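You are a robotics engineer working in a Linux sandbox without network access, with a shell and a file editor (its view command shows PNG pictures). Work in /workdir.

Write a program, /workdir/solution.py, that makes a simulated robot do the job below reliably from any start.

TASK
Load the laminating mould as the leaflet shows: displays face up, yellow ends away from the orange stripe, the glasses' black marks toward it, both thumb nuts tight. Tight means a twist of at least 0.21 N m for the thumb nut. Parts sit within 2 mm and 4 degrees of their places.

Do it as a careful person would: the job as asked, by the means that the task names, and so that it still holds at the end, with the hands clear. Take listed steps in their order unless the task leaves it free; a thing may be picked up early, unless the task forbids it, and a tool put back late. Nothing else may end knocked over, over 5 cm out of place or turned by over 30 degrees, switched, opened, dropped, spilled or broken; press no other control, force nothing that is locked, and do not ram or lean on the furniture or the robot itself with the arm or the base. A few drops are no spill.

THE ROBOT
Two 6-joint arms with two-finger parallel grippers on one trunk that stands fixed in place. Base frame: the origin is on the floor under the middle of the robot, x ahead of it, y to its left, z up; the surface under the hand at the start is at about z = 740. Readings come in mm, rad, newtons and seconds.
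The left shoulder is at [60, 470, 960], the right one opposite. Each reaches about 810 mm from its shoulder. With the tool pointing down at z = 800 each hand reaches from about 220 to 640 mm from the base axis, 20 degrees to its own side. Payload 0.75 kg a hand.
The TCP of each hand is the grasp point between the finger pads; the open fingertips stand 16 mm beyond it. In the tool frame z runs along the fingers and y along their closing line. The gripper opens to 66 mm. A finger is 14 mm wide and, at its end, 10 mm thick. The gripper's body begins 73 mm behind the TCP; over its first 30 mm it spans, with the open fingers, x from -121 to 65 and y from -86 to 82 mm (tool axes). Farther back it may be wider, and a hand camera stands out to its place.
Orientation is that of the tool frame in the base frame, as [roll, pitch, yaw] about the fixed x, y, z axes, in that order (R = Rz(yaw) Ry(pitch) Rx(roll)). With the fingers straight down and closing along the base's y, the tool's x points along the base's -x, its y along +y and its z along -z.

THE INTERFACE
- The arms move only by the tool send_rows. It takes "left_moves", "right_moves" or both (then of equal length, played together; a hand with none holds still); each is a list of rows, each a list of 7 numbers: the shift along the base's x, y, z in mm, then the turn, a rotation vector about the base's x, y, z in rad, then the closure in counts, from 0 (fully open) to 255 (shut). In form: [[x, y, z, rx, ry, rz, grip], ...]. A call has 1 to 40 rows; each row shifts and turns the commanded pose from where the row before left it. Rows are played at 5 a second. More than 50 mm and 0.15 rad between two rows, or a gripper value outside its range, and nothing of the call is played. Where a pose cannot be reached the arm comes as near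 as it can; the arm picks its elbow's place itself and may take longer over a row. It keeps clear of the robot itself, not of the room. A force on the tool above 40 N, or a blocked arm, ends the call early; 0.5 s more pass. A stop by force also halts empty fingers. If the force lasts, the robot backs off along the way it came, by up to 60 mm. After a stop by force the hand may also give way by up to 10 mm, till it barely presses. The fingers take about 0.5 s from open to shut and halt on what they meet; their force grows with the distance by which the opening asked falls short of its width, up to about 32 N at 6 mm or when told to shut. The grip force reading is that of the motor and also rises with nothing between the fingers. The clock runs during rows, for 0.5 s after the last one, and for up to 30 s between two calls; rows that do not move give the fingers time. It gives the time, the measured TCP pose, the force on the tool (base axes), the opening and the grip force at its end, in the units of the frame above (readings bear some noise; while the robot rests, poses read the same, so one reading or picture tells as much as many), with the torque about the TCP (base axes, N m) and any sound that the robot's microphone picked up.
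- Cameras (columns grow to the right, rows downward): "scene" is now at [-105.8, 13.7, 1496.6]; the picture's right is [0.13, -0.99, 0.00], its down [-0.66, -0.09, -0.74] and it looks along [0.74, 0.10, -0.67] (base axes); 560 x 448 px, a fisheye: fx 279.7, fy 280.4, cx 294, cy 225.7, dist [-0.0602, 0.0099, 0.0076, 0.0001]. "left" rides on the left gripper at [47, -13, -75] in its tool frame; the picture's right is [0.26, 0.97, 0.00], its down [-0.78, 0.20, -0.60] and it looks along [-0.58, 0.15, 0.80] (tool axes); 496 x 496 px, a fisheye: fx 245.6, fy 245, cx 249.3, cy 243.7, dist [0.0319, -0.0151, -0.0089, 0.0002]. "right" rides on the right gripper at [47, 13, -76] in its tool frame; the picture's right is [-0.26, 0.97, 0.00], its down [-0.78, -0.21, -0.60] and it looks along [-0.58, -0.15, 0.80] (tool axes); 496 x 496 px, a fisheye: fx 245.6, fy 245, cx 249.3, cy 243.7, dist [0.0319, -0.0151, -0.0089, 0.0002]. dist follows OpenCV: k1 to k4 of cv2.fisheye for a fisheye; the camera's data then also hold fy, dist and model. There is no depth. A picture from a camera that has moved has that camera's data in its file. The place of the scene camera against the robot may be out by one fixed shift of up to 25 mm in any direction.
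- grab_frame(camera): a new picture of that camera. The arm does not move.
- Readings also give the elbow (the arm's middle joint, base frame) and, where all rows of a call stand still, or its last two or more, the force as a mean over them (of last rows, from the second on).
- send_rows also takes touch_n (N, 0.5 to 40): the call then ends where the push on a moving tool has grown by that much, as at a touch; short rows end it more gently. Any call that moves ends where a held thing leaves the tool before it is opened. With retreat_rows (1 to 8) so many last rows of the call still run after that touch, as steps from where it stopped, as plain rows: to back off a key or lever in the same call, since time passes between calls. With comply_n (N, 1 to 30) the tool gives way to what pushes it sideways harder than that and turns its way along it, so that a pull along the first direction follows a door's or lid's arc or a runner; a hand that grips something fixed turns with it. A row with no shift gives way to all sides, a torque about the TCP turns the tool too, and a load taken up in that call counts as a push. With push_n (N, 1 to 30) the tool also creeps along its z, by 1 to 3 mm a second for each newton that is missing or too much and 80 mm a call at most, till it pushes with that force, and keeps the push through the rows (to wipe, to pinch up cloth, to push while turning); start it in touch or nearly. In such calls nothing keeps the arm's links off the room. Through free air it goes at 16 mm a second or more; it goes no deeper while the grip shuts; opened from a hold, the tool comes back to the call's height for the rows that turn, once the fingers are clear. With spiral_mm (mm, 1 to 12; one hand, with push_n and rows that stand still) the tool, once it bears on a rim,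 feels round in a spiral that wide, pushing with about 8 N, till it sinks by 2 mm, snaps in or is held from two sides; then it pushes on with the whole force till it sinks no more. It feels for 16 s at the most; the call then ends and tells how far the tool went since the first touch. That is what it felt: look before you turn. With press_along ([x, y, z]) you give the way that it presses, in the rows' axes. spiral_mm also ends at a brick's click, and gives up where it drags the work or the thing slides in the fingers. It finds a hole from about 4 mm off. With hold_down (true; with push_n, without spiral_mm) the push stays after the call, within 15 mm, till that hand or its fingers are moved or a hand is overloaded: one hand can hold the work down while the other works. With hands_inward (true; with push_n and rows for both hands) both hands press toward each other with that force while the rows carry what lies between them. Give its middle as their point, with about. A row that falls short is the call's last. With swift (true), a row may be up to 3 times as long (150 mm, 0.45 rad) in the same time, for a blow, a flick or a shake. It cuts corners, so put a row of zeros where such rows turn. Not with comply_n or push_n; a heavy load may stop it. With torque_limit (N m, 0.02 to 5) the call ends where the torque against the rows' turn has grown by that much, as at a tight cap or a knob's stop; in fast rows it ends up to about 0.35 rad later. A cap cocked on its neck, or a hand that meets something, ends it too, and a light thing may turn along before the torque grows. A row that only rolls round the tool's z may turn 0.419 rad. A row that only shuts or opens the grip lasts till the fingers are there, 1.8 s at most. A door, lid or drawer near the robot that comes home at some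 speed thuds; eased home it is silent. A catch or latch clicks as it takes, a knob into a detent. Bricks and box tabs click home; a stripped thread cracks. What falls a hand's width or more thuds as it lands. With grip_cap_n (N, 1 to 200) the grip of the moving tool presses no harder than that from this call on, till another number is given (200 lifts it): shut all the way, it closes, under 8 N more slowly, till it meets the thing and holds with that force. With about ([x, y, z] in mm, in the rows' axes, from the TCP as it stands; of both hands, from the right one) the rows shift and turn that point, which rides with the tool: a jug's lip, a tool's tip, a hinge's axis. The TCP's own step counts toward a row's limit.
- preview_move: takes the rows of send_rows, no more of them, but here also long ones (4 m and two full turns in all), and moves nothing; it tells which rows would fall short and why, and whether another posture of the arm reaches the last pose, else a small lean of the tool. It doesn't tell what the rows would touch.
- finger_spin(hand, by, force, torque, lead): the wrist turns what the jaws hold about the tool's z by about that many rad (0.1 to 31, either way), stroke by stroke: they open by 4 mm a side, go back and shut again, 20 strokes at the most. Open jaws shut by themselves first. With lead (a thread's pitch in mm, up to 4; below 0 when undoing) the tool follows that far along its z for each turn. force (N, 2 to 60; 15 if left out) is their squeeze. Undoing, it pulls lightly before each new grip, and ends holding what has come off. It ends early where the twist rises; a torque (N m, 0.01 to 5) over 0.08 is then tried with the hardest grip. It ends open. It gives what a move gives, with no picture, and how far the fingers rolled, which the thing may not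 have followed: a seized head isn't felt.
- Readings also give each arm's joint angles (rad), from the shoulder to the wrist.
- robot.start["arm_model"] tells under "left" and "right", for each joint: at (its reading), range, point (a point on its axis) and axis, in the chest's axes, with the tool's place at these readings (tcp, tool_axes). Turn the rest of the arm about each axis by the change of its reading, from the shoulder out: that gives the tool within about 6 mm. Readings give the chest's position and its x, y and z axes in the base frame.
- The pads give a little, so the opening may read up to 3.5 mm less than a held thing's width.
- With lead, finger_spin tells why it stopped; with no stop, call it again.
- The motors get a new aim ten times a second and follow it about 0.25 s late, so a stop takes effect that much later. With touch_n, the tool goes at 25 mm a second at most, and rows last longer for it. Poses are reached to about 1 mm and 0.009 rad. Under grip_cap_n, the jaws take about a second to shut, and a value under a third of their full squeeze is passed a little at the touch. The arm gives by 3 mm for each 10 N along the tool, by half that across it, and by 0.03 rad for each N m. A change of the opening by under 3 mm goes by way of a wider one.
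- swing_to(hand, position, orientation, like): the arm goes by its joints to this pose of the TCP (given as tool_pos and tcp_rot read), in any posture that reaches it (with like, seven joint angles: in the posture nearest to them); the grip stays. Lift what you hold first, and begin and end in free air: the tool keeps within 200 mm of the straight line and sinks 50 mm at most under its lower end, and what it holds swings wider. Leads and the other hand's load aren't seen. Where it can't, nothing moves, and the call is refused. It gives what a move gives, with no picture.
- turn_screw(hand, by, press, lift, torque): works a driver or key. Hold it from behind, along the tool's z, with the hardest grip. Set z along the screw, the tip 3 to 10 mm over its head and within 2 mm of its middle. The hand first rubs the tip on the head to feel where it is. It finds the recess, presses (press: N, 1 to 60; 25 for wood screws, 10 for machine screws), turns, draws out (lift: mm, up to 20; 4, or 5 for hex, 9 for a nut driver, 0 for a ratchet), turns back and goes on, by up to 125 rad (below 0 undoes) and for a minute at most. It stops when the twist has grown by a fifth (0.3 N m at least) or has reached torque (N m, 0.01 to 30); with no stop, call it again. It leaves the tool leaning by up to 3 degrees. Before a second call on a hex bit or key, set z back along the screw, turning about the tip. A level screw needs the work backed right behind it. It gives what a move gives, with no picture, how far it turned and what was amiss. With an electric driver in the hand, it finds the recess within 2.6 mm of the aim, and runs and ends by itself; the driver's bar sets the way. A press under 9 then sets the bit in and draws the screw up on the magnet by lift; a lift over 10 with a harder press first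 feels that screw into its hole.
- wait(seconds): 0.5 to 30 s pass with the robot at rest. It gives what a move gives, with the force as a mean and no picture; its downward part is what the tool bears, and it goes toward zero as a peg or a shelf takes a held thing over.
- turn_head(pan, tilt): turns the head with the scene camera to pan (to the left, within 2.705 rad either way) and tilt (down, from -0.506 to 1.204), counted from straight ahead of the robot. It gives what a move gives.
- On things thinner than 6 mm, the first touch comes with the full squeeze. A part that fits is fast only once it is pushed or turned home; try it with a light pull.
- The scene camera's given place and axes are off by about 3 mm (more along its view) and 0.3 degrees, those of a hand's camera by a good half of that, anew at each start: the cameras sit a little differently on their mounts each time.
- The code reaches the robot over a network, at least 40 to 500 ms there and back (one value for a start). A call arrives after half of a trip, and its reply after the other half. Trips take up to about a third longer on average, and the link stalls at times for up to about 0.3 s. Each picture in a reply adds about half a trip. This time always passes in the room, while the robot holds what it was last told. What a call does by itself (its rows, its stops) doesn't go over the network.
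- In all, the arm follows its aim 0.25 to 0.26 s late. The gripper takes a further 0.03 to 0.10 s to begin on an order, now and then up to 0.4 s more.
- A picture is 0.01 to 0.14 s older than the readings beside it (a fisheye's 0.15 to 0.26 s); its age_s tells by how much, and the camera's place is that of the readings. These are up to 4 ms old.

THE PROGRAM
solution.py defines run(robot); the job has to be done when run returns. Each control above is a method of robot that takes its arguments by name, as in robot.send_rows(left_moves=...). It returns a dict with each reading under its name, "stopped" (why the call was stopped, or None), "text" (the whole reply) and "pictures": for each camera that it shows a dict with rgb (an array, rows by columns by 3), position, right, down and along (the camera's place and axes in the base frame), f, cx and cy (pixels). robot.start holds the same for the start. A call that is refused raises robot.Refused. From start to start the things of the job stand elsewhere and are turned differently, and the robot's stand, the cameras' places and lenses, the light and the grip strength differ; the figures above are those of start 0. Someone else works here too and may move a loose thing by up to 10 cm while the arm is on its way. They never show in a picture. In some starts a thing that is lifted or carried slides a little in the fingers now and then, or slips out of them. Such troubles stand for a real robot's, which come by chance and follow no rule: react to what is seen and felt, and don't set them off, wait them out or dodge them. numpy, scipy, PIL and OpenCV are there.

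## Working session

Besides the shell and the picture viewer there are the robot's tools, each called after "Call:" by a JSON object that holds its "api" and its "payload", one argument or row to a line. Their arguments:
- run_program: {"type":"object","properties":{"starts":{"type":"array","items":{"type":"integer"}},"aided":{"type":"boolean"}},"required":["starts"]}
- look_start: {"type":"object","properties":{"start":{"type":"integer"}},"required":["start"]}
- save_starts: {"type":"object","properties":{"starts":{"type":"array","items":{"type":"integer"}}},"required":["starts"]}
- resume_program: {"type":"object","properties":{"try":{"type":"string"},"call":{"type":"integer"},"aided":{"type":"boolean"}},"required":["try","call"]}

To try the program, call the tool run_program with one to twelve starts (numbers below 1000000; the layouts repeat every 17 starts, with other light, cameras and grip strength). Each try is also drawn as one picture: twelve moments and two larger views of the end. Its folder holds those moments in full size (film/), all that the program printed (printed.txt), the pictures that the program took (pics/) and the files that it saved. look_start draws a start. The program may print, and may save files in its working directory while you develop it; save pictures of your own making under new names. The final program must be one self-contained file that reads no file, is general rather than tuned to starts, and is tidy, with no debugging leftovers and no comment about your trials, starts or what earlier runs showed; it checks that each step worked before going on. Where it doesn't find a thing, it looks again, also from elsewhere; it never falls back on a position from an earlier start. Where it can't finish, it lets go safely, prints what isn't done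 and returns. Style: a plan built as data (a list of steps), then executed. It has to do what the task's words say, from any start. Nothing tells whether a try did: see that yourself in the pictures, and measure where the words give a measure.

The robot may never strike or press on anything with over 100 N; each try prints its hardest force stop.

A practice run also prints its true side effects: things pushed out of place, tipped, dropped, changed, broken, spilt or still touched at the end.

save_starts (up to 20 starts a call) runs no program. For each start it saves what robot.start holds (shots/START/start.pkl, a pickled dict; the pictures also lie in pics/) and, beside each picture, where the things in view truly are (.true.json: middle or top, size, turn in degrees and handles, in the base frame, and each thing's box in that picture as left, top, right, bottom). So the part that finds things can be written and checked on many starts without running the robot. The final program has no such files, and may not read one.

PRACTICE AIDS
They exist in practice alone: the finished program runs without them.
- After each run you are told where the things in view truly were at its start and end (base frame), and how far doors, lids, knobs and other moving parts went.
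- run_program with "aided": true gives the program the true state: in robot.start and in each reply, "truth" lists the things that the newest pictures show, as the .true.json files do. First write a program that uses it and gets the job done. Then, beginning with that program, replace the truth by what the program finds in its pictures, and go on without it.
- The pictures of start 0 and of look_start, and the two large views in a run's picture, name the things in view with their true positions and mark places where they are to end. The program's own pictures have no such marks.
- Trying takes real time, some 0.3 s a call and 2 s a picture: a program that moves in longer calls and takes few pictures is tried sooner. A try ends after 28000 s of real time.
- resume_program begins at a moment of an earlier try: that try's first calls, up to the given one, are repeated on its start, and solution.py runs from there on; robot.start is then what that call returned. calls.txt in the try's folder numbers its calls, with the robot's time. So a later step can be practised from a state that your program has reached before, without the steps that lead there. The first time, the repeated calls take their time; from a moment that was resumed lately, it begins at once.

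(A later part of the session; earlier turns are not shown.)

```bash
cd /workdir; cat src/74_shoves.py src/25_parts.py
```

```text
# ---------------------------------------------------------------- drawing a sheet to where it can be taken

SHOVE_GAP = 6.0


@dataclass
class Shove:
    """The fingertips press on a sheet and draw it along. The poses are given in the sheet's frame at the start."""
    risk: float
    thing: Thing
    arm: Arm
    tools: np.ndarray
    to: np.ndarray


class Shoves:
    """The ways in which a sheet can be drawn along."""

    def __init__(self, bench, sheet, *without):
        self.bench, self.sheet, self.routes = bench, sheet, Routes(bench, sheet, *without)
        self.around, self.ground = self.routes.around, self.routes.around.ground

        # Whether a rim just bears on something or just misses it is told by how the sheet is seen to lie.
        def misfit(size):
            return norm(between(sheet.T, self.ground.resting(sheet.T, 15, face=SHEET_FACE * size)) * [0, 0, 1, 30, 30, 0]) + 8 * abs(size[0] - 1)

        size = min(np.array([[1, 1, 0], [0.9, 0.95, 0], [1.1, 1.05, 0]]), key=misfit)
        self.face, self.rim = SHEET_FACE[::2] * size, GLASS.shape.points[~GLASS.shape.marked] * size

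    def pressed(self, point):
        """The pose to which the sheet tips when it is pressed at a point."""
        T = self.sheet.T
        for _ in range(3):
            T = self.ground.resting(T, 15, point, self.face)
        return T

    def sliding(self, point, heading):
        """The poses through which it then goes when it is drawn one way, till it would run into something."""
        path = [self.pressed(point)]
        while len(path) < 45:
            T = shift(5 * np.cos(heading), 5 * np.sin(heading)) @ path[-1]
            rim = apply(T, self.rim)
            before = path[-1][2, 3] - (rim[:, :2] - path[-1][:2, 3]) @ path[-1][:2, 2] / path[-1][2, 2]
            if (self.ground.height(rim) > np.maximum(rim[:, 2], before) + 1.0).any() or len(path) > 8 and self.bench.top.bare(rim).mean() < 0.8:
                break
            path.append(self.ground.resting(T, 25, point, self.face))

    def pressing(self, path, point):
        """The safest way to press on it all along a path: (risk, arm, the tool's poses).
        The pads grip only while the hand leans little against it."""
        turned = np.array([tool_at((0, 0, 0), spin, lean) for spin, lean in lattice(np.arange(24) * np.pi / 12, (0.3, -0.3, 0.45, -0.45, -0.6))])
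        tools = np.array([shift(*apply(T, point + [0, 0, self.sheet.kind.height])) for T in path]) @ turned[:, None]
        lean = np.arccos(-(tools[..., :3, 2] * path[:, :3, 2]).sum(-1)).max(1)
        risks = np.array([reach(arm, tools).max(1) for arm in self.bench.arms]) + lean ** 2 + 40 * np.maximum(lean - 0.61, 0)
        risks[:, self.ground.over_hand(tools, SHOVE_GAP).min(1) < 7] = np.inf
        arm, best = np.unravel_index(risks.argmin(), risks.shape)
        return risks.min(), self.bench.arms[arm], tools[best]

    def points(self):
        """The best points at which to press, each with its risk: the sheet should lie firm and level under them."""
        found = []
        for point in lattice((0, -14, 14), (0, -24, 24, -46, 46), (0,)):
            tilt = max(tilt_of(self.pressed(point + aside)) for aside in lattice((-5, 5), (-8, 8), (0,)))
            risk = 6 * tilt + norm(point / [40, 100, 1]) + self.bench.random.uniform(0, 0.5 * self.sheet.shoves)
            found.append((risk + self.pressing(self.pressed(point)[None], point)[0], risk, point))
        return [(risk, point) for whole, risk, point in sorted(found, key=lambda f: f[0])[:3] if whole < np.inf]

    def taking(self, places):
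        """For each place, the risk of taking the sheet from there. Where that needs another shove, an open place near a shoulder is best."""
        plain, arms = self.routes.plain, self.bench.arms
        points = places[:, None, :3, 3] + self.face @ np.swapaxes(places[:, :3, :3], 1, 2)
        hemmed = (self.ground.height(points, 20) > points[..., 2] + 1).mean(1)
        far = np.min([norm(places[:, :2, 3] - arm.linkage.shoulder[:2]) for arm in arms], 0)
        risk = np.min([(self.routes.setting(arm, places, plain) + plain.risk).min(1) for arm in arms], 0)
        return np.minimum(risk, 4 + 10 * hemmed + np.maximum(far - 520, 0) / 20) + 4 * (self.around.loose.height(points, 5) > 0).mean(1)

    def best(self):
        """The safest shove, or None. The sheet may follow only a part of the way."""
        guiding = [yaw_of(thing.T) for thing in self.bench.all(MOULD, REST)]
        headings = np.r_[np.arange(20) * np.pi / 10, np.add.outer(guiding, np.arange(4) * np.pi / 2).ravel()]
        found, shoves = [], []
        for (risk, point), heading in itertools.product(self.points(), headings):
            path = self.sliding(point, heading)
            if len(path) >= 5:
                ends = np.array([self.ground.resting(T, 15, face=self.face) for T in path[::2]])
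                risks, steps = self.taking(ends), np.arange(len(ends))
                risks = 0.7 * risks + 0.3 * risks[steps * 3 // 4] + steps / 12
                last = 2 + risks[2:].argmin()
                found.append((risk + risks[last], point, path[:2 * last + 1], ends[last]))
        for risk, point, path, end in sorted(found, key=lambda f: f[0])[:8]:
            more, arm, tools = self.pressing(path, point)
            shoves.append(Shove(1.2 + self.sheet.shoves + risk + more, self.sheet, arm, inv(self.sheet.T) @ tools, inv(self.sheet.T) @ end))
        return min((shove for shove in shoves if shove.risk < np.inf), key=lambda shove: shove.risk, default=None)


def easing(bench, sheet, goals):
    """The shove that gets a sheet down into its place if one end has stuck on the bevel of a guide; or None."""
    place = min(goals, key=lambda T: misplaced(sheet, T))
    if sheet.kind not in SHEETS or sheet.carrier or sheet.shoves > 1 or np.greater(misplaced(sheet, place), (7, 14)).any():
        return None
    off = inv(place) @ sheet.T
    end = np.sign(off[2, 1])
    path = np.array([sheet.T, sheet.T @ shift(-1.5 * apply(off, (0, 63 * end, 0))[0], -off[1, 3] - 5 * end)])
    risk, arm, tools = Shoves(bench, sheet).pressing(path, np.array([0, 40 * end, 0]))
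    return Shove(risk, sheet, arm, inv(sheet.T) @ tools, inv(off)) if risk < np.inf else None


def next_move(bench, thing, goals, aside=False):
    """What to do next to get a thing to a goal: carry it, draw it along, or carry a neighbour out of the way."""
    def own_move(least_for_shove, *without):
        leg = Routes(bench, thing, *without).best(goals(thing), aside)
        risk = leg.hold.risk if leg else np.inf
        shove = thing.kind in SHEETS and risk > least_for_shove and Shoves(bench, thing, *without).best()
        return (shove.risk, shove) if shove and shove.risk < risk else (risk, leg)

    risk, move = own_move(np.inf if thing.carrier in bench.arms else 2.5)
    if thing.carrier in bench.arms or risk < 2.5:
        return move
    clearing = [Routes(bench, other).best(goals(other), True) for other in bench.neighbours(thing) if not other.under]
    clearing = sorted((leg for leg in clearing if leg), key=lambda leg: norm((leg.thing.T - thing.T)[:2, 3]))
    for legs in [[leg] for leg in clearing] + [clearing] * (len(clearing) > 1):
        effort = sum(leg.hold.risk + STOP_RISK for leg in legs)
        then = own_move(2.5 if risk > effort + 5 else np.inf, *(leg.thing for leg in legs))[0] if effort < risk else np.inf
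        if effort + then < risk:
            risk, move = effort + then, legs[0]
    return move

# ---------------------------------------------------------------- the parts (mm; z = 0 is the underside)

# The mould's x runs along its long side, its y toward the orange stripe.
DECK, BED, BAY, PIN_Y, STUD_X = 14.0, 24.0, 48.0, 70.35, 104.0
THREAD, HOME, PITCH = 49.0, 41.0, 1.25      # the heights at which a nut's thread takes and at which it is home
RIB = 88.5                                  # from one rib of the sheet rest to the next


def bore(x, radius, height, sides=16):
    """The two mouths of a hole that goes right through."""
    return drawn(disc(x, 0, radius, sides), height, DARK) + moved(drawn(disc(x, 0, radius, sides), 0, DARK), pose(turns(0, np.pi)))


def mould_shape():
    solids = [Solid(rect(-119, 119, -84.2, 84.2), 3.3, DECK, cue=BLUE)]
    for side in (-1, 1):
        x = side * BAY
        solids.append(Solid(rect(x - 24.9, x + 24.9, -55.9, 55.9), DECK, BED))
        solids.append(Solid(disc(side * STUD_X, 0, 3.95), DECK, 52.5, edges="rim side foot"))
        for pin in itertools.product((x - 22, x + 22), (-PIN_Y, PIN_Y)):
            solids.append(Solid(disc(*pin, 2.95, 12), DECK, 22.5, edges="side foot"))
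            solids.append(Solid(disc(*pin, 2.95, 12), 22.5, 26.5, disc(*pin, 1.2, 12), edges="side rim"))
    return Shape(solids, drawn(rect(-119, 119, 79, 84.2), DECK, YELLOW, [0]))


def guide_shape():
    """The origin lies between the two holes; the arms point along y."""
    solids = [Solid(rect(-37, 37, -7, 7.2), 0, 18.6, cue=LIGHT),
              Solid(rect(-29.4, 29.4, 2.8, 7.2), 18.6, 21.6, rect(-29.4, 29.4, 2.8, 3.55), "rim")]
    for side in (-1, 1):
        arm, ridge = (rect(*sorted((side * inner, side * 37)), 7.2, 21.1) for inner in (29.4, 31.8))
        solids += [Solid(arm, 0, 18.6, cue=LIGHT), Solid(arm, 18.6, 21.7, ridge, "rim", LIGHT)]
    return Shape(solids, bore(-22, 3.43, 18.6) + bore(22, 3.43, 18.6), step=1.5)


def plate_shape():
    solids = [Solid(rect(-118, 118, -62, 62), 5, 10, cue=BLUE, edges="top side"),
              Solid(rounded(9.6, 31.4, 2, 2), 10, 37.3, edges="rim foot", cue=DARK)]
    solids += [Solid(rect(x - 27, x + 27, -54, 54), 0, 5, edges="") for x in (-BAY, BAY)]
    return Shape(solids, drawn(disc(-STUD_X, 0, 4.84), 10) + drawn(disc(STUD_X, 0, 4.84), 10))


def nut_shape():
    solids = [Solid(disc(0, 0, 14.88, 12), 4.7, 16, cue=YELLOW), Solid(disc(0, 0, 8, 12), 0, 4.7, edges="side foot")]
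    return Shape(solids, bore(0, 4.5, 16, 12), step=1.5)


def rest_shape():
    ribs = [Solid(rect(x - 16.5, x + 16.5, -45, 45), 3.5, 11) for x in RIB * (np.arange(6) - 2.5)]
    return Shape([Solid(rect(-258, 258, -55, 55), 0, 3.5, cue=BLUE, edges="top")] + ribs, step=3.0)


def pad_shape():
    return Shape([Solid(SHEET, 0, 4, edges="rim foot", cue=RED)], step=1.5)


def display_shape():
    """The yellow end lies toward -y."""
    marks = drawn(rounded(28, 62.3, 5.3), 2, DARK) + drawn(rect(-15.3, 15.3, -62.4, -54.8), 2, YELLOW)
    return Shape([Solid(SHEET, 0, 2, edges="")], marks + drawn(disc(0, 55.5, 2.1, 8), 2, LIGHT), step=1.5)


def glass_shape():
    """The black mark lies toward +y."""
    marks = drawn(rect(-25.6, 25.6, -50.3, 50.5), 1, DARK) + drawn(rect(-6.7, 6.7, 55.6, 58), 1, DARK)
    return Shape([Solid(SHEET, 0, 1, edges="rim", cue=LIGHT)], marks, step=1.5)


def board_shape():
    """A leaflet board. Its foot runs along x and it leans back toward y."""
    foot = rect(-211, 211, 0, 2)
    return Shape([Solid(foot, 2, 265, foot + [0, 147], edges="top side")], drawn(foot, 2, LIGHT, [0]), step=5.0)


def swatch(x, y, z, cue, contrast, beside):
    """A mark that tells one end from the other: points on it, points beside it, and how they differ."""
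    on = np.array([[u, y, z] for u in x])
    return on, on + beside, MIXES[cue] / contrast


@dataclass(eq=False)
class Kind:
    name: str
    shape: Shape
    count: int
    level: float            # the height of the edges by which it is found
    turned: tuple           # the range of turns in which it has to be sought
    least: float            # the score from which it is taken to be found
    mark: tuple = None      # what tells one end from the other
    alike: tuple = ()       # the moves after which it looks much the same

    def __post_init__(self):
        self.upright = self.righted = self
        self.stance, self.stances = np.eye(4), [self]

    def tip_over(self, axis, angle, righted, least, turned=(0, 2 * np.pi), cant=0.0):
        """The kind as it lies when it has tipped over; a quarter turn in the fingers makes it the kind righted."""
        def lying(R):
            return shift(*-(R @ self.shape.centre)[:2], -(self.shape.corners @ R[2]).min()) @ pose(R)

        shape = self.shape.moved(lying(turns(axis, angle + cant)))
        kind = Kind(self.name, shape, self.count, 0.8 * shape.corners[:, 2].max(), turned, least)
        kind.upright, kind.righted, kind.stance = self, righted, lying(turns(axis, angle))
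        self.stances.append(kind)
        return kind

    @property
    def tipped(self):
        return self is not self.upright

    @property
    def height(self):
        return self.shape.corners[:, 2].max()

    @property
    def big(self):
        return self.shape.radius > 100

    def tracked(self):
        """The shape by which a thing is followed once it is found. A white one may be darker than what is behind it."""
        shape = copy.copy(self.shape)
        shape.cue = np.where((shape.cue == LIGHT) & (self.upright is GUIDE), ANY, shape.cue)
        return shape


SHEET, ANY_WAY, EITHER_WAY, HALF_TURN = rounded(29, 63, 6.4), (0, 2 * np.pi), (0, np.pi), flat(0, 0, 0, np.pi)
BOARD = Kind("leaflet", board_shape(), 2, 2.0, (-1.9, -1.25), 0.5)
REST = Kind("sheet rest", rest_shape(), 1, 7.0, EITHER_WAY, 0.45, alike=(shift(-RIB), shift(RIB)))
MOULD = Kind("mould", mould_shape(), 1, DECK, ANY_WAY, 0.47, swatch(range(-110, 111, 20), 81.6, DECK, RED, 20, (0, -12, 0)))
GUIDE = Kind("end guide", guide_shape(), 4, 18.6, ANY_WAY, 0.46, alike=(HALF_TURN,))
PAD = Kind("pad", pad_shape(), 2, 4.0, EITHER_WAY, 0.6)
DISPLAY = Kind("display", display_shape(), 2, 2.0, ANY_WAY, 0.57, swatch(range(-12, 13, 4), -58.6, 2, YELLOW, 60, (0, 9, 0)), (HALF_TURN,))
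GLASS = Kind("glass", glass_shape(), 2, 1.0, EITHER_WAY, 0.57, swatch(range(-4, 5, 2), 56.8, 1, DARK, 50, (14, 0, 0)), (HALF_TURN,))
PLATE = Kind("press plate", plate_shape(), 1, 10.0, EITHER_WAY, 0.52)
NUT = Kind("thumb nut", nut_shape(), 2, 16.0, (0, np.pi / 6), 0.42)
NUT_ON_RIM = NUT.tip_over(1, -np.pi / 2, NUT, 0.44)
NUT_ON_HEAD = NUT.tip_over(1, np.pi, NUT_ON_RIM, 0.35, NUT.turned)
GUIDE_ON_END = GUIDE.tip_over(1, -np.pi / 2, GUIDE, 0.5)
GUIDE_ON_BACK = GUIDE.tip_over(0, np.pi / 2, GUIDE_ON_END, 0.5)
GUIDE_ON_HEAD = GUIDE.tip_over(0, np.pi, GUIDE_ON_END, 0.5, cant=-0.28)
GUIDE_ON_ARMS = GUIDE.tip_over(0, -np.pi / 2, GUIDE_ON_END, 0.5)
SHEETS = (PAD, DISPLAY, GLASS)
```

```bash
cd /workdir; cat src/80_handling.py
```

```text
# ---------------------------------------------------------------- taking, drawing along and putting down

def recognise(bench, view, thing, least=0.5):
    """Tells whether a picture shows the thing at its place or close by."""
    if bench.sight(view, thing, least)[1]:
        return True
    if thing.carrier in bench.arms:
        thing.loosen([8, 1, 8], [3, 12, 3])
    else:
        thing.loosen(*(([5, 5, 0.1], [0.03, 0.03, 2]) if thing.kind.big and thing.carrier is None else ([5, 5, 3], [5, 5, 6])))
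    return bench.sight(view, thing, least + 0.08)[1]


def look_at(bench, arm, thing):
    """Sees a thing from where the hand is or else from a better place, and gives that picture."""
    view, earlier = arm.picture(), [arm.q]
    while not recognise(bench, view, thing):
        if len(earlier) == 3:
            raise Lost(thing)
        view = bench.view_of(arm, apply(thing.T, thing.shape.corners), 150 + thing.shape.radius / 2, 240 + thing.shape.radius / 2, earlier)
        earlier.append(arm.q)
    return view


def inspect(bench, arm, thing, tool):
    """Looks at a thing and what lies about it, from above the pose in which the hand is to work on it."""
    bench.travel(arm, arm.solve(shift(z=60) @ tool))
    view = look_at(bench, arm, thing)
    for other in bench.neighbours(thing) + bench.all(REST) * (thing.kind in SHEETS):
        bench.sight(view, other)
    if thing.kind in SHEETS:
        stack(bench, [view], thing)
        bench.lay(thing)
    thing.fresh = True


def hover(bench, arm, thing, tool, gap):
    """Brings the fingertips just over a pose that is given in a thing's frame.
    Gives their height, or None if the thing lies otherwise than planned."""
    planned = thing.T
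    height = 7 - bench.ground().over(planned @ tool, fingertips(gap, 0), 6)
    bench.travel(arm, arm.solve(shift(z=height) @ planned @ tool))
    arm.settle(shift(z=height) @ thing.T @ tool, 2.0, 1)
    seen = recognise(bench, arm.picture(), thing)
    if not seen or norm(between(planned, thing.T) * [1, 1, 1, 60, 60, 60]) > 5:
        thing.fresh, thing.misses = False, thing.misses + (not seen)
        return None
    if gap < OPEN:
        arm.jaws(gap, 3)
    off = arm.settle(shift(z=height) @ thing.T @ tool, 1.3)
    note('settled', off)
    if off > 4:
        thing.misses += 1
        arm.jaws(OPEN, 3)
        raise Trouble(f"the hand does not get to the {thing.kind.name}")
    return height


def stir(bench, thing):
    """Takes note that a thing is being moved, and that those it touches may move too."""
    for other in bench.neighbours(thing):
        other.fresh = False
        other.loosen(*(([3, 3, 1.5], [2, 2, 3]) if thing in other.under else ([0.7, 0.7, 0], [0, 0, 0.7])))
    bench.uncover(thing)
    thing.fresh = thing.seat_failed = False


def let_go(arm, gap, height):
    """Opens the jaws and lifts the hand clear."""
    arm.jaws(gap, 4)
    if arm.load:
        arm.load.hand_to(None)
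    arm.load = None
    arm.follow(arm.line(shift(z=height) @ arm.T), 10)
    if gap < OPEN:
        arm.jaws(OPEN, 3)


def watch_load(bench, arm):
    """Makes sure that the hand still holds its load, and sees how that sits in the fingers. Gives the picture."""
    thing = arm.load
    if arm.gap < arm.hold.width / 2:
        raise Lost(thing)
    view = arm.picture()
    thing.loosen([0.7, 0.1, 0.7], [0.4 if thing.kind in SHEETS else 0.1, 1.2, 0.1])
    if not recognise(bench, view, thing, 0.38):
        thing.misses += 1
        raise Trouble(f"the {thing.kind.name} is not seen in the hand") if thing.misses < 4 else Lost(thing)
    return view


def see_mould(bench, view):
    """Tells whether a picture shows the mould, or the plate on it, where it should be; None if too little of it is in view."""
    marks = [thing for thing in bench.all(PLATE) if thing.carrier is bench.mould] + [bench.mould]
    fits = [bench.sight(view, mark, 0.4) for mark in marks]
    if any(good for _, good in fits):
        return True
    if sum(found.length for found, _ in fits if found) < 250:
        return None
    bench.mould.loosen([3, 3, 0.05], [0.02, 0.02, 1.5])
    return any([bench.sight(view, mark, 0.48)[1] for mark in marks])


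def take(bench, leg):
    arm, thing, hold, grip = leg.arm, leg.thing, leg.hold, GRIPS[leg.thing.kind]
    height = hover(bench, arm, thing, hold.before, hold.gap)
    if height is None:
        return
    tool, depth = thing.T @ hold.before, grip.press
    if thing.kind in SHEETS:
        depth += np.clip(bench.ground(thing).over(tool, fingertips(hold.gap, hold.width), 1), 0, 2.5) + min(thing.misses, 1)
        seated = [sheet for sheet in bench.all(*SHEETS) if sheet.carrier is bench.mould]
        depth = min(depth, Ground(seated, 0).over(tool, fingertips(hold.width - 6), 0) - 1.5)
    arm.follow(arm.line(shift(z=-depth) @ tool), 6, free=not grip.press)
    note('down', depth, between(tool, arm.T) * D6, arm.reply[arm.hand + '_ft_force'])
    down = arm.T[2, 3] - tool[2, 3] < 6
    if down:
        arm.jaws(0, 6, grip_cap_n=grip.force)
    note('closed', arm.gap, arm.reply[arm.hand + '_grip_force'], between(tool, arm.T) * D6)
    arm.hold = hold
    if not (down and -4.5 < arm.gap - hold.width < 3.5):
        thing.loosen([4, 4, 1], [1, 1, 5])
        thing.fresh, thing.misses = False, thing.misses + 1
        let_go(arm, hold.gap, height + 10)
        raise Trouble(f"the fingers missed the {thing.kind.name}")
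    stir(bench, thing)
    height = max(height, 4 - bench.ground(thing).over(thing.T, skin(thing.shape), 4))
    thing.hand_to(arm)
    thing.become(leg.kind)
    thing.put(inv(hold.after), 0.1, 0.1)
    thing.loosen([2 + 10 * min(norm(between(hold.before, hold.after)[3:]), 0.4), 0.5, 2], [2.5, 3, 1.5] if thing.kind in SHEETS else [0.5, 3, 0.5])
    arm.load = thing
    arm.follow(arm.line(shift(z=height + 8) @ arm.T), 6)
    watch_load(bench, arm)
    note('in hand', arm.gap, between(inv(hold.after), thing.local) * D6, thing.ends)


def shove(bench, move):
    arm, thing = move.arm, move.thing
    height = hover(bench, arm, thing, move.tools[0], SHOVE_GAP)
    if height is None:
        return
    tools = shift(z=-5) @ thing.T @ move.tools
    arm.follow(arm.line(tools[0]), 4, free=False)
    note('pressed', between(tools[0], arm.T) * D6, arm.reply[arm.hand + '_ft_force'])
    arm.follow(arm.solve(tools), 6, free=False)
    note('drawn', between(tools[-1], arm.T) * D6, arm.reply[arm.hand + '_ft_force'])
    stir(bench, thing)
    doubt = 3 + 0.1 * norm(move.to[:2, 3])
    thing.put(thing.T @ move.to @ shift(*-0.15 * move.to[:2, 3]), [doubt, doubt, 3], [4, 4, 5])
    thing.shoves += 1
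    for rest in bench.all(REST):
        rest.loosen([2, 2, 0], [0, 0, 0.5])
    let_go(arm, SHOVE_GAP, 50)
    look_at(bench, arm, thing)
    note('shoved', thing.T[:3, 3])
    for other in overlapping(bench, thing):
        other.under.append(thing)


def misplaced(thing, T):
    """How far the underside of a thing is from the pose T, at the worst: to the side, and above it."""
    under, D = skin(thing.shape), inv(T) @ thing.T
    off = apply(D @ flat(0, 0, 0, -yaw_of(D) * (thing.kind is NUT)), under) - under
    return norm(off[:, :2]).max(), off[:, 2].max()


def feel_for_stud(arm):
    """Presses a nut lightly on the end of its stud, feels round till it sinks, and takes the strain off the arm."""
    arm.stay(3, push_n=5, spiral_mm=2.5)
    note('spiral', arm.reply['text'].split('\n')[-1], arm.reply[arm.hand + '_ft_force'])
    arm.stay(8, comply_n=1)
    note('complied', arm.reply[arm.hand + '_ft_force'])


def lower(bench, leg):
    """Brings the load down to where it can be let go. Gives its place, in the mould's frame,
    or None if the load has slid in the fingers and the carry has to be planned anew."""
    arm, thing, mould, grip = leg.arm, leg.thing, bench.mould, GRIPS[leg.thing.kind]
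    on_mould = norm(leg.to[:2, 3] - mould.T[:2, 3]) < 140
    place, held, ground = inv(mould.T) @ leg.to, thing.local, bench.ground()

    def aim(height):
        return shift(z=height) @ (mould.T @ place if on_mould else leg.to) @ inv(thing.local if leg.final else held)

    def slid():
        return norm(between(held, thing.local) * [1, 1, 1, 60, 60, 60]) > (7 if leg.final else 20)

    def seen_off():
        view = watch_load(bench, arm)
        if on_mould:
            see_mould(bench, view)
        note('lowered', drop, between(aim(drop) @ thing.local, thing.T) * D6, *misplaced(thing, aim(drop) @ thing.local), arm.reply[arm.hand + '_ft_force'])
        return misplaced(thing, aim(drop) @ thing.local)

    height = max(4 - ground.over(leg.to, skin(thing.shape), 4), 8)
    drop = max(grip.drop if leg.final else 1.5, 0.5 - ground.over(aim(0), fingertips(arm.gap - 3), 0))
    for back in (0, 50):
        bench.travel(arm, arm.solve(shift(*back * unit(aim(0)[:3, 0] * [-1, -1, 0])) @ aim(height + 4 + back / 2)))
        view = watch_load(bench, arm)
        for rest in bench.all(REST) * (not on_mould):
            bench.sight(view, rest)
        seen = not on_mould or see_mould(bench, view)
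        if seen:
            break
    if seen is False:
        raise Lost(mould)
    lead = np.array([0, 0, -1.5 * (thing.kind is NUT and leg.final)])
    for attempt in range(6):
        if slid():
            return None
        off = arm.settle(aim(height), 1.0 if leg.final else 2.5)
        note('settled', off)
        if off > 4:
            continue
        borne = arm.force[2]
        arm.follow(arm.line(shift(*lead) @ aim(drop)), 4, free=False)
        aside, above = seen_off()
        on_pins = thing.kind is GUIDE and arm.force[2] - borne > 5 + 1.5 * attempt
        lead += 0.6 * np.clip((aim(drop) - arm.T)[:3, 3], -3, 3) * [1, 1, 0.5]
        if leg.final and thing.kind is NUT and aside < 2.5 and above > grip.above:
            feel_for_stud(arm)
            aside, above = seen_off()
        if not leg.final or aside < grip.aside and above < grip.above and not on_pins:
            return place
        arm.follow(arm.line(aim(height + 2)), 4)
    raise Trouble(f"the {thing.kind.name} did not go in")


def put(bench, leg):
    arm, thing, grip = leg.arm, leg.thing, GRIPS[leg.thing.kind]
    place = lower(bench, leg)
    if place is None:
        return
    let_go(arm, min(grip.release - grip.width + arm.hold.width, OPEN), 50)
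    thing.misses = thing.shoves = 0
    if leg.final:
        thing.hand_to(bench.mould)
        thing.put(place, [1.5, 1.5, 2], [1.5, 1.5, 2 + 10 * (thing.kind is NUT)])
        thing.hand_to(None)
    else:
        thing.put(leg.to, *(([2, 2, 1], [1.5, 1.5, 3]) if thing.kind in SHEETS else ([2, 2, 0.3], [0.3, 0.3, 3])))
        look_at(bench, arm, thing)


def check_seat(bench, thing, place):
    """Makes sure that a thing sits in its place, from up to three sides; from then on it counts as a part of the mould."""
    arm, mould, limits = bench.arm_for(thing), bench.mould, np.array(GRIPS[thing.kind].seat)
    view, earlier = look_at(bench, arm, thing), [arm.q]
    while True:
        see_mould(bench, view)
        T = min(place, key=lambda T: norm(between(mould.T @ T, thing.T)[3:]))
        off = np.array(misplaced(thing, mould.T @ T))
        note('seat', thing.kind.name, between(mould.T @ T, thing.T) * D6, off)
        if (off < limits - 0.7).all() or len(earlier) == 3:
            break
        view = bench.view_of(arm, apply(thing.T, thing.shape.corners), 110 + thing.shape.radius / 2, 170 + thing.shape.radius / 2, earlier)
        earlier.append(arm.q)
        recognise(bench, view, thing)
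    if (off > limits).any():
        thing.seat_failed = True
        raise Trouble(f"the {thing.kind.name} is not seated")
    thing.hand_to(mould)
    play = spread([0.5, 0.5, 1], [0.2, 0.2, 30]) if thing.kind is NUT else spread([0.5, 0.5, 0.3], [0.2, 0.2, 0.4])
    bench.belief.measure(mould.frame, thing.frame, T, play)


# ---------------------------------------------------------------- tightening a nut

TIGHT, WRIST_FRICTION = 0.21, 0.16      # N m; the wrist's friction shows in the twist that is read
RUN_DOWN = 2 * np.pi * (THREAD - HOME - 0.35) / PITCH       # the turn that brings a nut close to the plate


def grasp_nut(bench, nut):
    """Closes an upright hand on a nut that sits on its stud, with the wrist wound back. Gives that arm."""
    def tool(height):
        return tool_at(nut.T[:3, 3] + [0, 0, 6 + height], 0, 0)

    def posture(height):
        return np.r_[arm.solve(tool(height))[:5], arm.linkage.high[5] - 0.07]

    arm = min(bench.arms, key=lambda arm: norm(arm.linkage.shoulder - nut.T[:3, 3]))
    if norm((arm.T - tool(0))[:3, 3]) > 25:
        bench.travel(arm, posture(16))
    else:
        arm.follow([np.r_[posture(16)[:5], arm.q[5]], posture(16)], 49)
    bench.mould.loosen([1, 1, 0], [0, 0, 0.5])
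    view = arm.picture()
    if not see_mould(bench, view):
        raise Lost(bench.mould)
    nut.loosen([0.3, 0.3, 0.7], [0.3, 0.3, 15])
    if not recognise(bench, view, nut, 0.4):
        raise Lost(nut)
    arm.follow(posture(0), 6)
    off = arm.settle(arm.pose_at(posture(0)), 1.5)
    note('nut', nut.local[:3, 3], bench.mould.T[:2, 3], np.degrees(yaw_of(bench.mould.T)), 'settled', off)
    if off > 4:
        raise Trouble("the hand does not get to the thumb nut")
    arm.jaws(0, 6, grip_cap_n=40)
    note('closed', arm.gap, (inv(nut.T) @ arm.T)[:3, 3], arm.reply[arm.hand + '_ft_force'], arm.twist)
    if abs(arm.gap - 28) > 4:
        arm.jaws(OPEN, 4)
        raise Trouble("the fingers missed the thumb nut")
    return arm


def drive_home(arm):
    """Turns on in small steps, as far as the wrist goes. Tells whether the nut resists with more than the twist that is asked."""
    twists = [0.0]
    while len(twists) < 25 and arm.q[5] > arm.linkage.low[5] + 0.1:
        arm.send([arm.servo.aim @ flat(0, 0, 0, 0.04)] * 3, [arm.grip] * 3)
        twists.append(-arm.twist)
        note('tq', arm.twist, arm.gap)
        if np.mean(twists[-2:]) > TIGHT + WRIST_FRICTION:
            return True
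    return False


def stroke(bench, nut, most=np.inf):
    """Turns a nut by one sweep of the wrist, or by most; slowly once it is nearly home."""
    arm = grasp_nut(bench, nut)
    before = arm.q[5]
    step, limit = (0.145, 0.25) if nut.screwed < 30 else (0.07, 0.18)
    free = arm.roll(min(before - arm.linkage.low[5] - 0.07, most), step, PITCH, torque_limit=limit)
    note('rolled', before - arm.q[5], nut.screwed, (inv(nut.T) @ arm.T)[:3, 3], arm.gap, arm.reply[arm.hand + '_ft_force'], arm.twist, arm.reply['stopped'])
    resists = not free and drive_home(arm)
    nut.screwed += before - arm.q[5]
    nut.local[2, 3] = max(nut.local[2, 3] - PITCH * (before - arm.q[5]) / (2 * np.pi), HOME)
    arm.jaws(OPEN, 4)
    if resists:
        arm.follow(arm.line(shift(z=25) @ arm.T), 8)
        nut.loosen([0.3, 0.3, 3], [0.3, 0.3, 15])
        see_mould(bench, look_at(bench, arm, nut))
        note('home?', nut.local[:3, 3])
        if nut.local[2, 3] > HOME + 3:
            raise Trouble("the thumb nut jams before it is home")
        nut.tight = True
```

```bash
cd /workdir; cat src/85_job.py src/55_ground.py
```

```text
# ---------------------------------------------------------------- the job

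@dataclass
class Step:
    """What is to be done to all things of one kind. A place lists, in the mould's frame, the poses that are right for it."""
    text: str
    work: callable          # makes one move toward it, and tells whether it is all done
    kind: Kind
    places: list


def open_places(bench, step):
    done = [thing.local[:2, 3] for thing in bench.all(step.kind) if thing.carrier is bench.mould]
    return [place for place in step.places if all(norm(place[0, :2, 3] - at) > 10 for at in done)]


def choose(bench, step):
    """The thing to load next and its place: the easiest pair of the best sharing out."""
    things, places = [thing for thing in bench.all(step.kind) if thing.carrier is not bench.mould], open_places(bench, step)
    risks = np.zeros((len(things), len(places)))
    for row, thing in zip(risks, things):
        routes = Routes(bench, thing, *bench.covers(thing))
        legs = [routes.best(bench.mould.T @ place) for place in places]
        row[:] = [leg.risk if leg else 12 for leg in legs]

    def order(pair):
        thing = things[pair[0]]
        on_mould = thing.carrier is not None or norm(thing.T[:2, 3] - bench.mould.T[:2, 3]) < 130
        return risks[pair] + 20 * len(bench.covers(thing)) - 100 * on_mould

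    i, j = min(zip(*linear_sum_assignment(risks)), key=order)
    return things[i], places[j]


def advance(bench, thing, place):
    """Makes one move toward getting a thing to its place."""
    def goals(other):
        places = [place] if other is thing else next(step.places for step in PLAN if step.kind is other.kind.upright)
        return bench.mould.T @ np.concatenate(places)

    held = [arm.load for arm in bench.arms if arm.load]
    first = (held + [other for other in [thing] + bench.covers(thing) if not other.under] + [thing])[0]
    move = easing(bench, first, goals(first)) or next_move(bench, first, goals, first is not thing)
    note('MOVE', describe(move) if move else None)
    if move is None:
        arm = bench.arm_for(first)
        if not held:
            bench.view_of(arm, apply(first.T, first.shape.corners), 150, 240)
            look_at(bench, arm, first)
        raise Lost(first) if first.kind.tipped and not held else Trouble(f"no hand gets at the {first.kind.name}")
    if held:
        put(bench, move)
    elif not move.thing.fresh:
        inspect(bench, move.arm, move.thing, move.thing.T @ (move.tools[0] if isinstance(move, Shove) else move.hold.before))
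    else:
        (shove if isinstance(move, Shove) else take)(bench, move)


def load(bench, step):
    """Puts the things in their places."""
    if not open_places(bench, step):
        return True
    for thing, place in itertools.product(bench.all(step.kind), open_places(bench, step)):
        if thing.kind is step.kind and not (thing.carrier or thing.seat_failed) and min(max(misplaced(thing, bench.mould.T @ T)) for T in place) < 6:
            check_seat(bench, thing, place)
            return False
    if all(thing.carrier is bench.mould for thing in bench.all(step.kind)):
        seek(bench, step.kind, bench.mould.T)
    if bench.task is None or bench.task[0] not in bench.things or bench.task[0].carrier is bench.mould:
        bench.task = choose(bench, step)
    advance(bench, *bench.task)
    return False


def tighten(bench, step):
    """Runs both nuts down to the plate before it tightens either, the higher one first, so that the plate stays level."""
    if not load(bench, step):
        return False
    loose = [nut for nut in bench.all(step.kind) if not nut.tight]
    high = [nut for nut in loose if nut.screwed < RUN_DOWN - 0.7]
    if high:
        nut = min(high, key=lambda nut: min(norm((arm.T - nut.T)[:3, 3]) for arm in bench.arms))
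        stroke(bench, nut, RUN_DOWN - nut.screwed)
    elif loose:
        stroke(bench, max(loose, key=lambda nut: nut.local[2, 3]))
    return not loose


def in_bays(z, *turns):
    return [np.array([flat(x, 0, z, turn) for turn in turns]) for x in (-BAY, BAY)]


ON_STUDS = [np.array([flat(x, 0, THREAD, turn) for turn in np.arange(12) * np.pi / 6]) for x in (-STUD_X, STUD_X)]
PLAN = [
    Step("set the end guides on their pins, arms inward", load, GUIDE,
         [np.array([flat(x, y, DECK, np.pi * (y > 0))]) for x in (-BAY, BAY) for y in (PIN_Y, -PIN_Y)]),
    Step("lay a pad in each bay", load, PAD, in_bays(BED, 0, np.pi)),
    Step("lay the displays on the pads, yellow ends away from the stripe", load, DISPLAY, in_bays(BED + 4, 0)),
    Step("lay the glasses on the displays, black marks toward the stripe", load, GLASS, in_bays(BED + 6, 0)),
    Step("set the press plate over the studs", load, PLATE, [np.array([flat(0, 0, BED + 7, turn) for turn in (0, np.pi)])]),
    Step("set a thumb nut on each stud", load, NUT, ON_STUDS),
    Step("tighten both thumb nuts", tighten, NUT, ON_STUDS),
]


def seek(bench, kind, last):
    """Looks for the missing things of a kind: first about the pose where one last was, then all over the table."""
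    for far in (50, 150, 1200):
        beyond = 70 * (far < 200)
        low, high = np.maximum(last[:2, 3] - far, LOW - beyond), np.minimum(last[:2, 3] + far, HIGH + beyond)
        views = bench.survey(low, high) + ([bench.overview(0, 0.8)] if kind.big else [])
        if discover_on_top(bench, views, kind, low, high) or far > 50 and discover(bench, views, kind.stances, low, high):
            bench.lenience = 0.0
            return
    bench.lenience = min(bench.lenience + 0.03, 0.09)
    raise Trouble(f"one {kind.name} is not to be found")


def recover(bench, thing):
    """Finds a thing again that was moved or has slipped out of the fingers."""
    if thing is bench.mould:
        find_mould(bench)
        calibrate(bench, min(bench.arms, key=lambda arm: arm.load is not None), 3)
        return
    last, arm = thing.T, thing.carrier
    bench.forget(thing)
    if arm in bench.arms:
        arm.load = None
        let_go(arm, OPEN, 30)
    seek(bench, thing.kind.upright, last)


def carry_out(bench, step):
    """Does one step of the plan; a trouble leads to a new look and a new try."""
    troubles, lost = 0, None
    for _ in range(40 * step.kind.count):
        try:
            if lost:
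                thing, lost = lost, None
                recover(bench, thing)
            if step.work(bench, step):
                return
        except Trouble as trouble:
            note('TROUBLE', trouble)
            troubles, lost = troubles + 1, trouble.thing if isinstance(trouble, Lost) else None
            if troubles > 15:
                raise
    raise Trouble("it took too many moves")


def set_down(bench, arm):
    """Lets go of what the hand still holds, just over a free spot or else over what lies below it."""
    thing = arm.load
    leg = Routes(bench, thing).best(thing.T[None], aside=True)
    if leg:
        bench.travel(arm, arm.solve(shift(z=30) @ leg.to @ inv(thing.local)))
    arm.follow(arm.line(shift(z=2 - bench.ground().over_all(arm.T, arm.gap, arm.load_points(), 2)) @ arm.T), 6)
    let_go(arm, OPEN, 50)


def withdraw(bench, arm):
    """Takes a hand away from the work, empty."""
    with contextlib.suppress(Trouble):
        if arm.load:
            set_down(bench, arm)
    with contextlib.suppress(Trouble):
        bench.travel(arm, arm.parked)


def run(robot):
    bench, left = Bench(robot), list(PLAN)
    try:
        take_stock(bench)
        while left:
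            carry_out(bench, left[0])
            left.pop(0)
    except Exception as trouble:        # whatever stops the job, the hands are to be withdrawn
        note('STOP', __import__('traceback').format_exc())
        print(f"Stopped: {trouble}. Not done:", "; ".join(step.text for step in left))
    for arm in sorted(bench.arms, key=lambda arm: arm.load is None):
        withdraw(bench, arm)

# ---------------------------------------------------------------- room to move

def along_edges(corners, step):
    """Points on the lines between all corners of a convex body, one for each cell of that size."""
    pairs = np.array(list(itertools.combinations(corners, 2)))
    t = np.linspace(0, 1, 2 + int(2 * norm(pairs[:, 0] - pairs[:, 1]).max() / step))[:, None]
    points = np.r_[corners, (pairs[:, :1] + t * (pairs[:, 1:] - pairs[:, :1])).reshape(-1, 3)]
    return points[np.unique(np.floor(points / step), axis=0, return_index=True)[1]]


@functools.cache
def skin(shape):
    """Points on the underside of a shape."""
    low, high = shape.corners.min(0), shape.corners.max(0)
    grid = lattice(*(np.linspace(a + 0.3, b - 0.3, int((b - a) / 6) + 2) for a, b in zip(low[:2], high[:2])), (0,))
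    columns = grid[:, None] + np.outer(np.arange(0, high[2]), [0, 0, 1])
    inside = shape.depth(columns.reshape(-1, 3) + [0, 0, 0.05]).reshape(len(grid), -1) > 0
    return columns[np.arange(len(grid)), inside.argmax(1)][inside.any(1)]


def lattice(*axes):
    return np.array(list(itertools.product(*axes)), float)


TIP = 16.5
FINGERTIP = lattice(np.linspace(-7, 7, 5), np.linspace(0, 10, 4), (TIP, 10, 3))
FINGER = np.vstack([along_edges(part, 8.0) for part in FINGER_PARTS])
FINGER = np.r_[FINGER[FINGER[:, 2] < 0], lattice((-7, 0, 7), (0, 5, 10), (-4, -11))]
BODY = lattice(np.linspace(-121, 65, 12), np.linspace(-86, 86, 11), (-73, -103))


SHEET_FACE = lattice(np.linspace(-28.7, 28.7, 29), np.linspace(-62.7, 62.7, 41), (0,))
SHEET_FACE = SHEET_FACE[norm(np.maximum(np.abs(SHEET_FACE[:, :2]) - [22.6, 56.6], 0)) < 6.4]


def both_fingers(points, gap):
    return np.r_[on_finger(points, 1, gap), on_finger(points, -1, gap)]


def fingertips(*gaps):
    return np.vstack([both_fingers(FINGERTIP, gap) for gap in gaps])


def near_trunk(tools):
    """Whether the hand comes so near to the robot's body that the arm may stop short."""
    return tools[..., 0, :] @ [-30, 0, -80, 1] < 262


class Ground:
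    """A map of the things' heights, one cell to a millimetre."""

    CORNER, SIZE = np.array([50, -850]), (900, 1700)

    def __init__(self, things, floor=TABLE):
        self.maps = {0: np.full(self.SIZE, floor, np.float32)}
        for thing in things:
            self.paint(thing.shape, thing.T)

    def paint(self, shape, T):
        for solid in shape.solids:
            corners = apply(T, solid.points)[:, :2] - self.CORNER
            low, high = np.maximum(corners.min(0).astype(int), 0), np.minimum(corners.max(0).astype(int) + 2, self.SIZE)
            if (high <= low).any():
                continue
            inside = np.zeros(high - low, np.uint8)
            cv2.fillConvexPoly(inside, cv2.convexHull(np.rint((corners - low)[:, ::-1]).astype(np.int32)), 1)
            i, j = np.nonzero(inside)
            planes = solid.planes * [1, 1, 1, -1] @ inv(T)
            planes = planes[planes[:, 2] > 0.3]
            z = (-(np.c_[i, j] + low + self.CORNER) @ planes[:, :2].T - planes[:, 3]) / planes[:, 2]
            np.maximum.at(self.maps[0], (i + low[0], j + low[1]), z.min(1, initial=apply(T, solid.points)[:, 2].max()))

    def height(self, points, grow=0):
        """The greatest height within grow mm of each point."""
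        if grow not in self.maps:
            self.maps[grow] = cv2.dilate(self.maps[0], cv2.getStructuringElement(cv2.MORPH_ELLIPSE, (2 * grow + 1,) * 2))
        i, j = (np.clip(points[..., k] + (0.5 - self.CORNER[k]), 0, self.SIZE[k] - 1).astype(np.int32) for k in (0, 1))
        return self.maps[grow][i, j]

    def over(self, T, points, grow):
        """For each pose, how high the points that ride on it stay over the ground."""
        least = []
        for part in np.array_split(np.float32(T).reshape(-1, 4, 4), 1 + T.size * len(points) // 4_000_000):
            placed = np.float32(points) @ np.swapaxes(part[:, :3, :3], 1, 2) + part[:, None, :3, 3]
            least.append((placed[..., 2] - self.height(placed, grow)).min(-1))
        return np.concatenate(least).reshape(T.shape[:-2])[()]

    def over_hand(self, T, gap, grow=2):
        """The same for the hand without its fingertips."""
        return np.minimum(self.over(T, both_fingers(FINGER, gap), grow + 1), self.over(T, BODY, 12) - 4)

    def over_all(self, T, gap, load=None, grow=12):
        points = fingertips(gap)
        if load is not None:
            points = np.r_[points, load]
        return np.minimum(self.over(T, points, grow), self.over_hand(T, gap, grow - 1))

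    def resting(self, T, stiffness, load=(0, 0, 0), face=SHEET_FACE):
        """The pose near T in which a sheet lies on the ground, when it is loaded at a point; stiffness keeps its tilt near that of T."""
        points = apply(T, face)
        rises = np.float32(np.c_[self.height(points) - T[2, 3], T[:2, 3] - points[:, :2]])
        start = slope = -T[:2, 2] / T[2, 2]
        for step in (0.025, 0.006, 0.0015):
            slopes = slope + step * lattice(range(-4, 5), range(-4, 5))
            heights = (np.float32(np.c_[np.ones(len(slopes)), slopes]) @ rises.T).max(1)
            best = (heights + slopes @ (T[:2, :3] @ load) + stiffness * norm(slopes - start) ** 2).argmin()
            slope = slopes[best]
        return pose(rot(np.cross(T[:3, 2], unit(np.r_[-slope, 1]))) @ T[:3, :3], T[:3, 3] + [0, 0, heights[best]])
```

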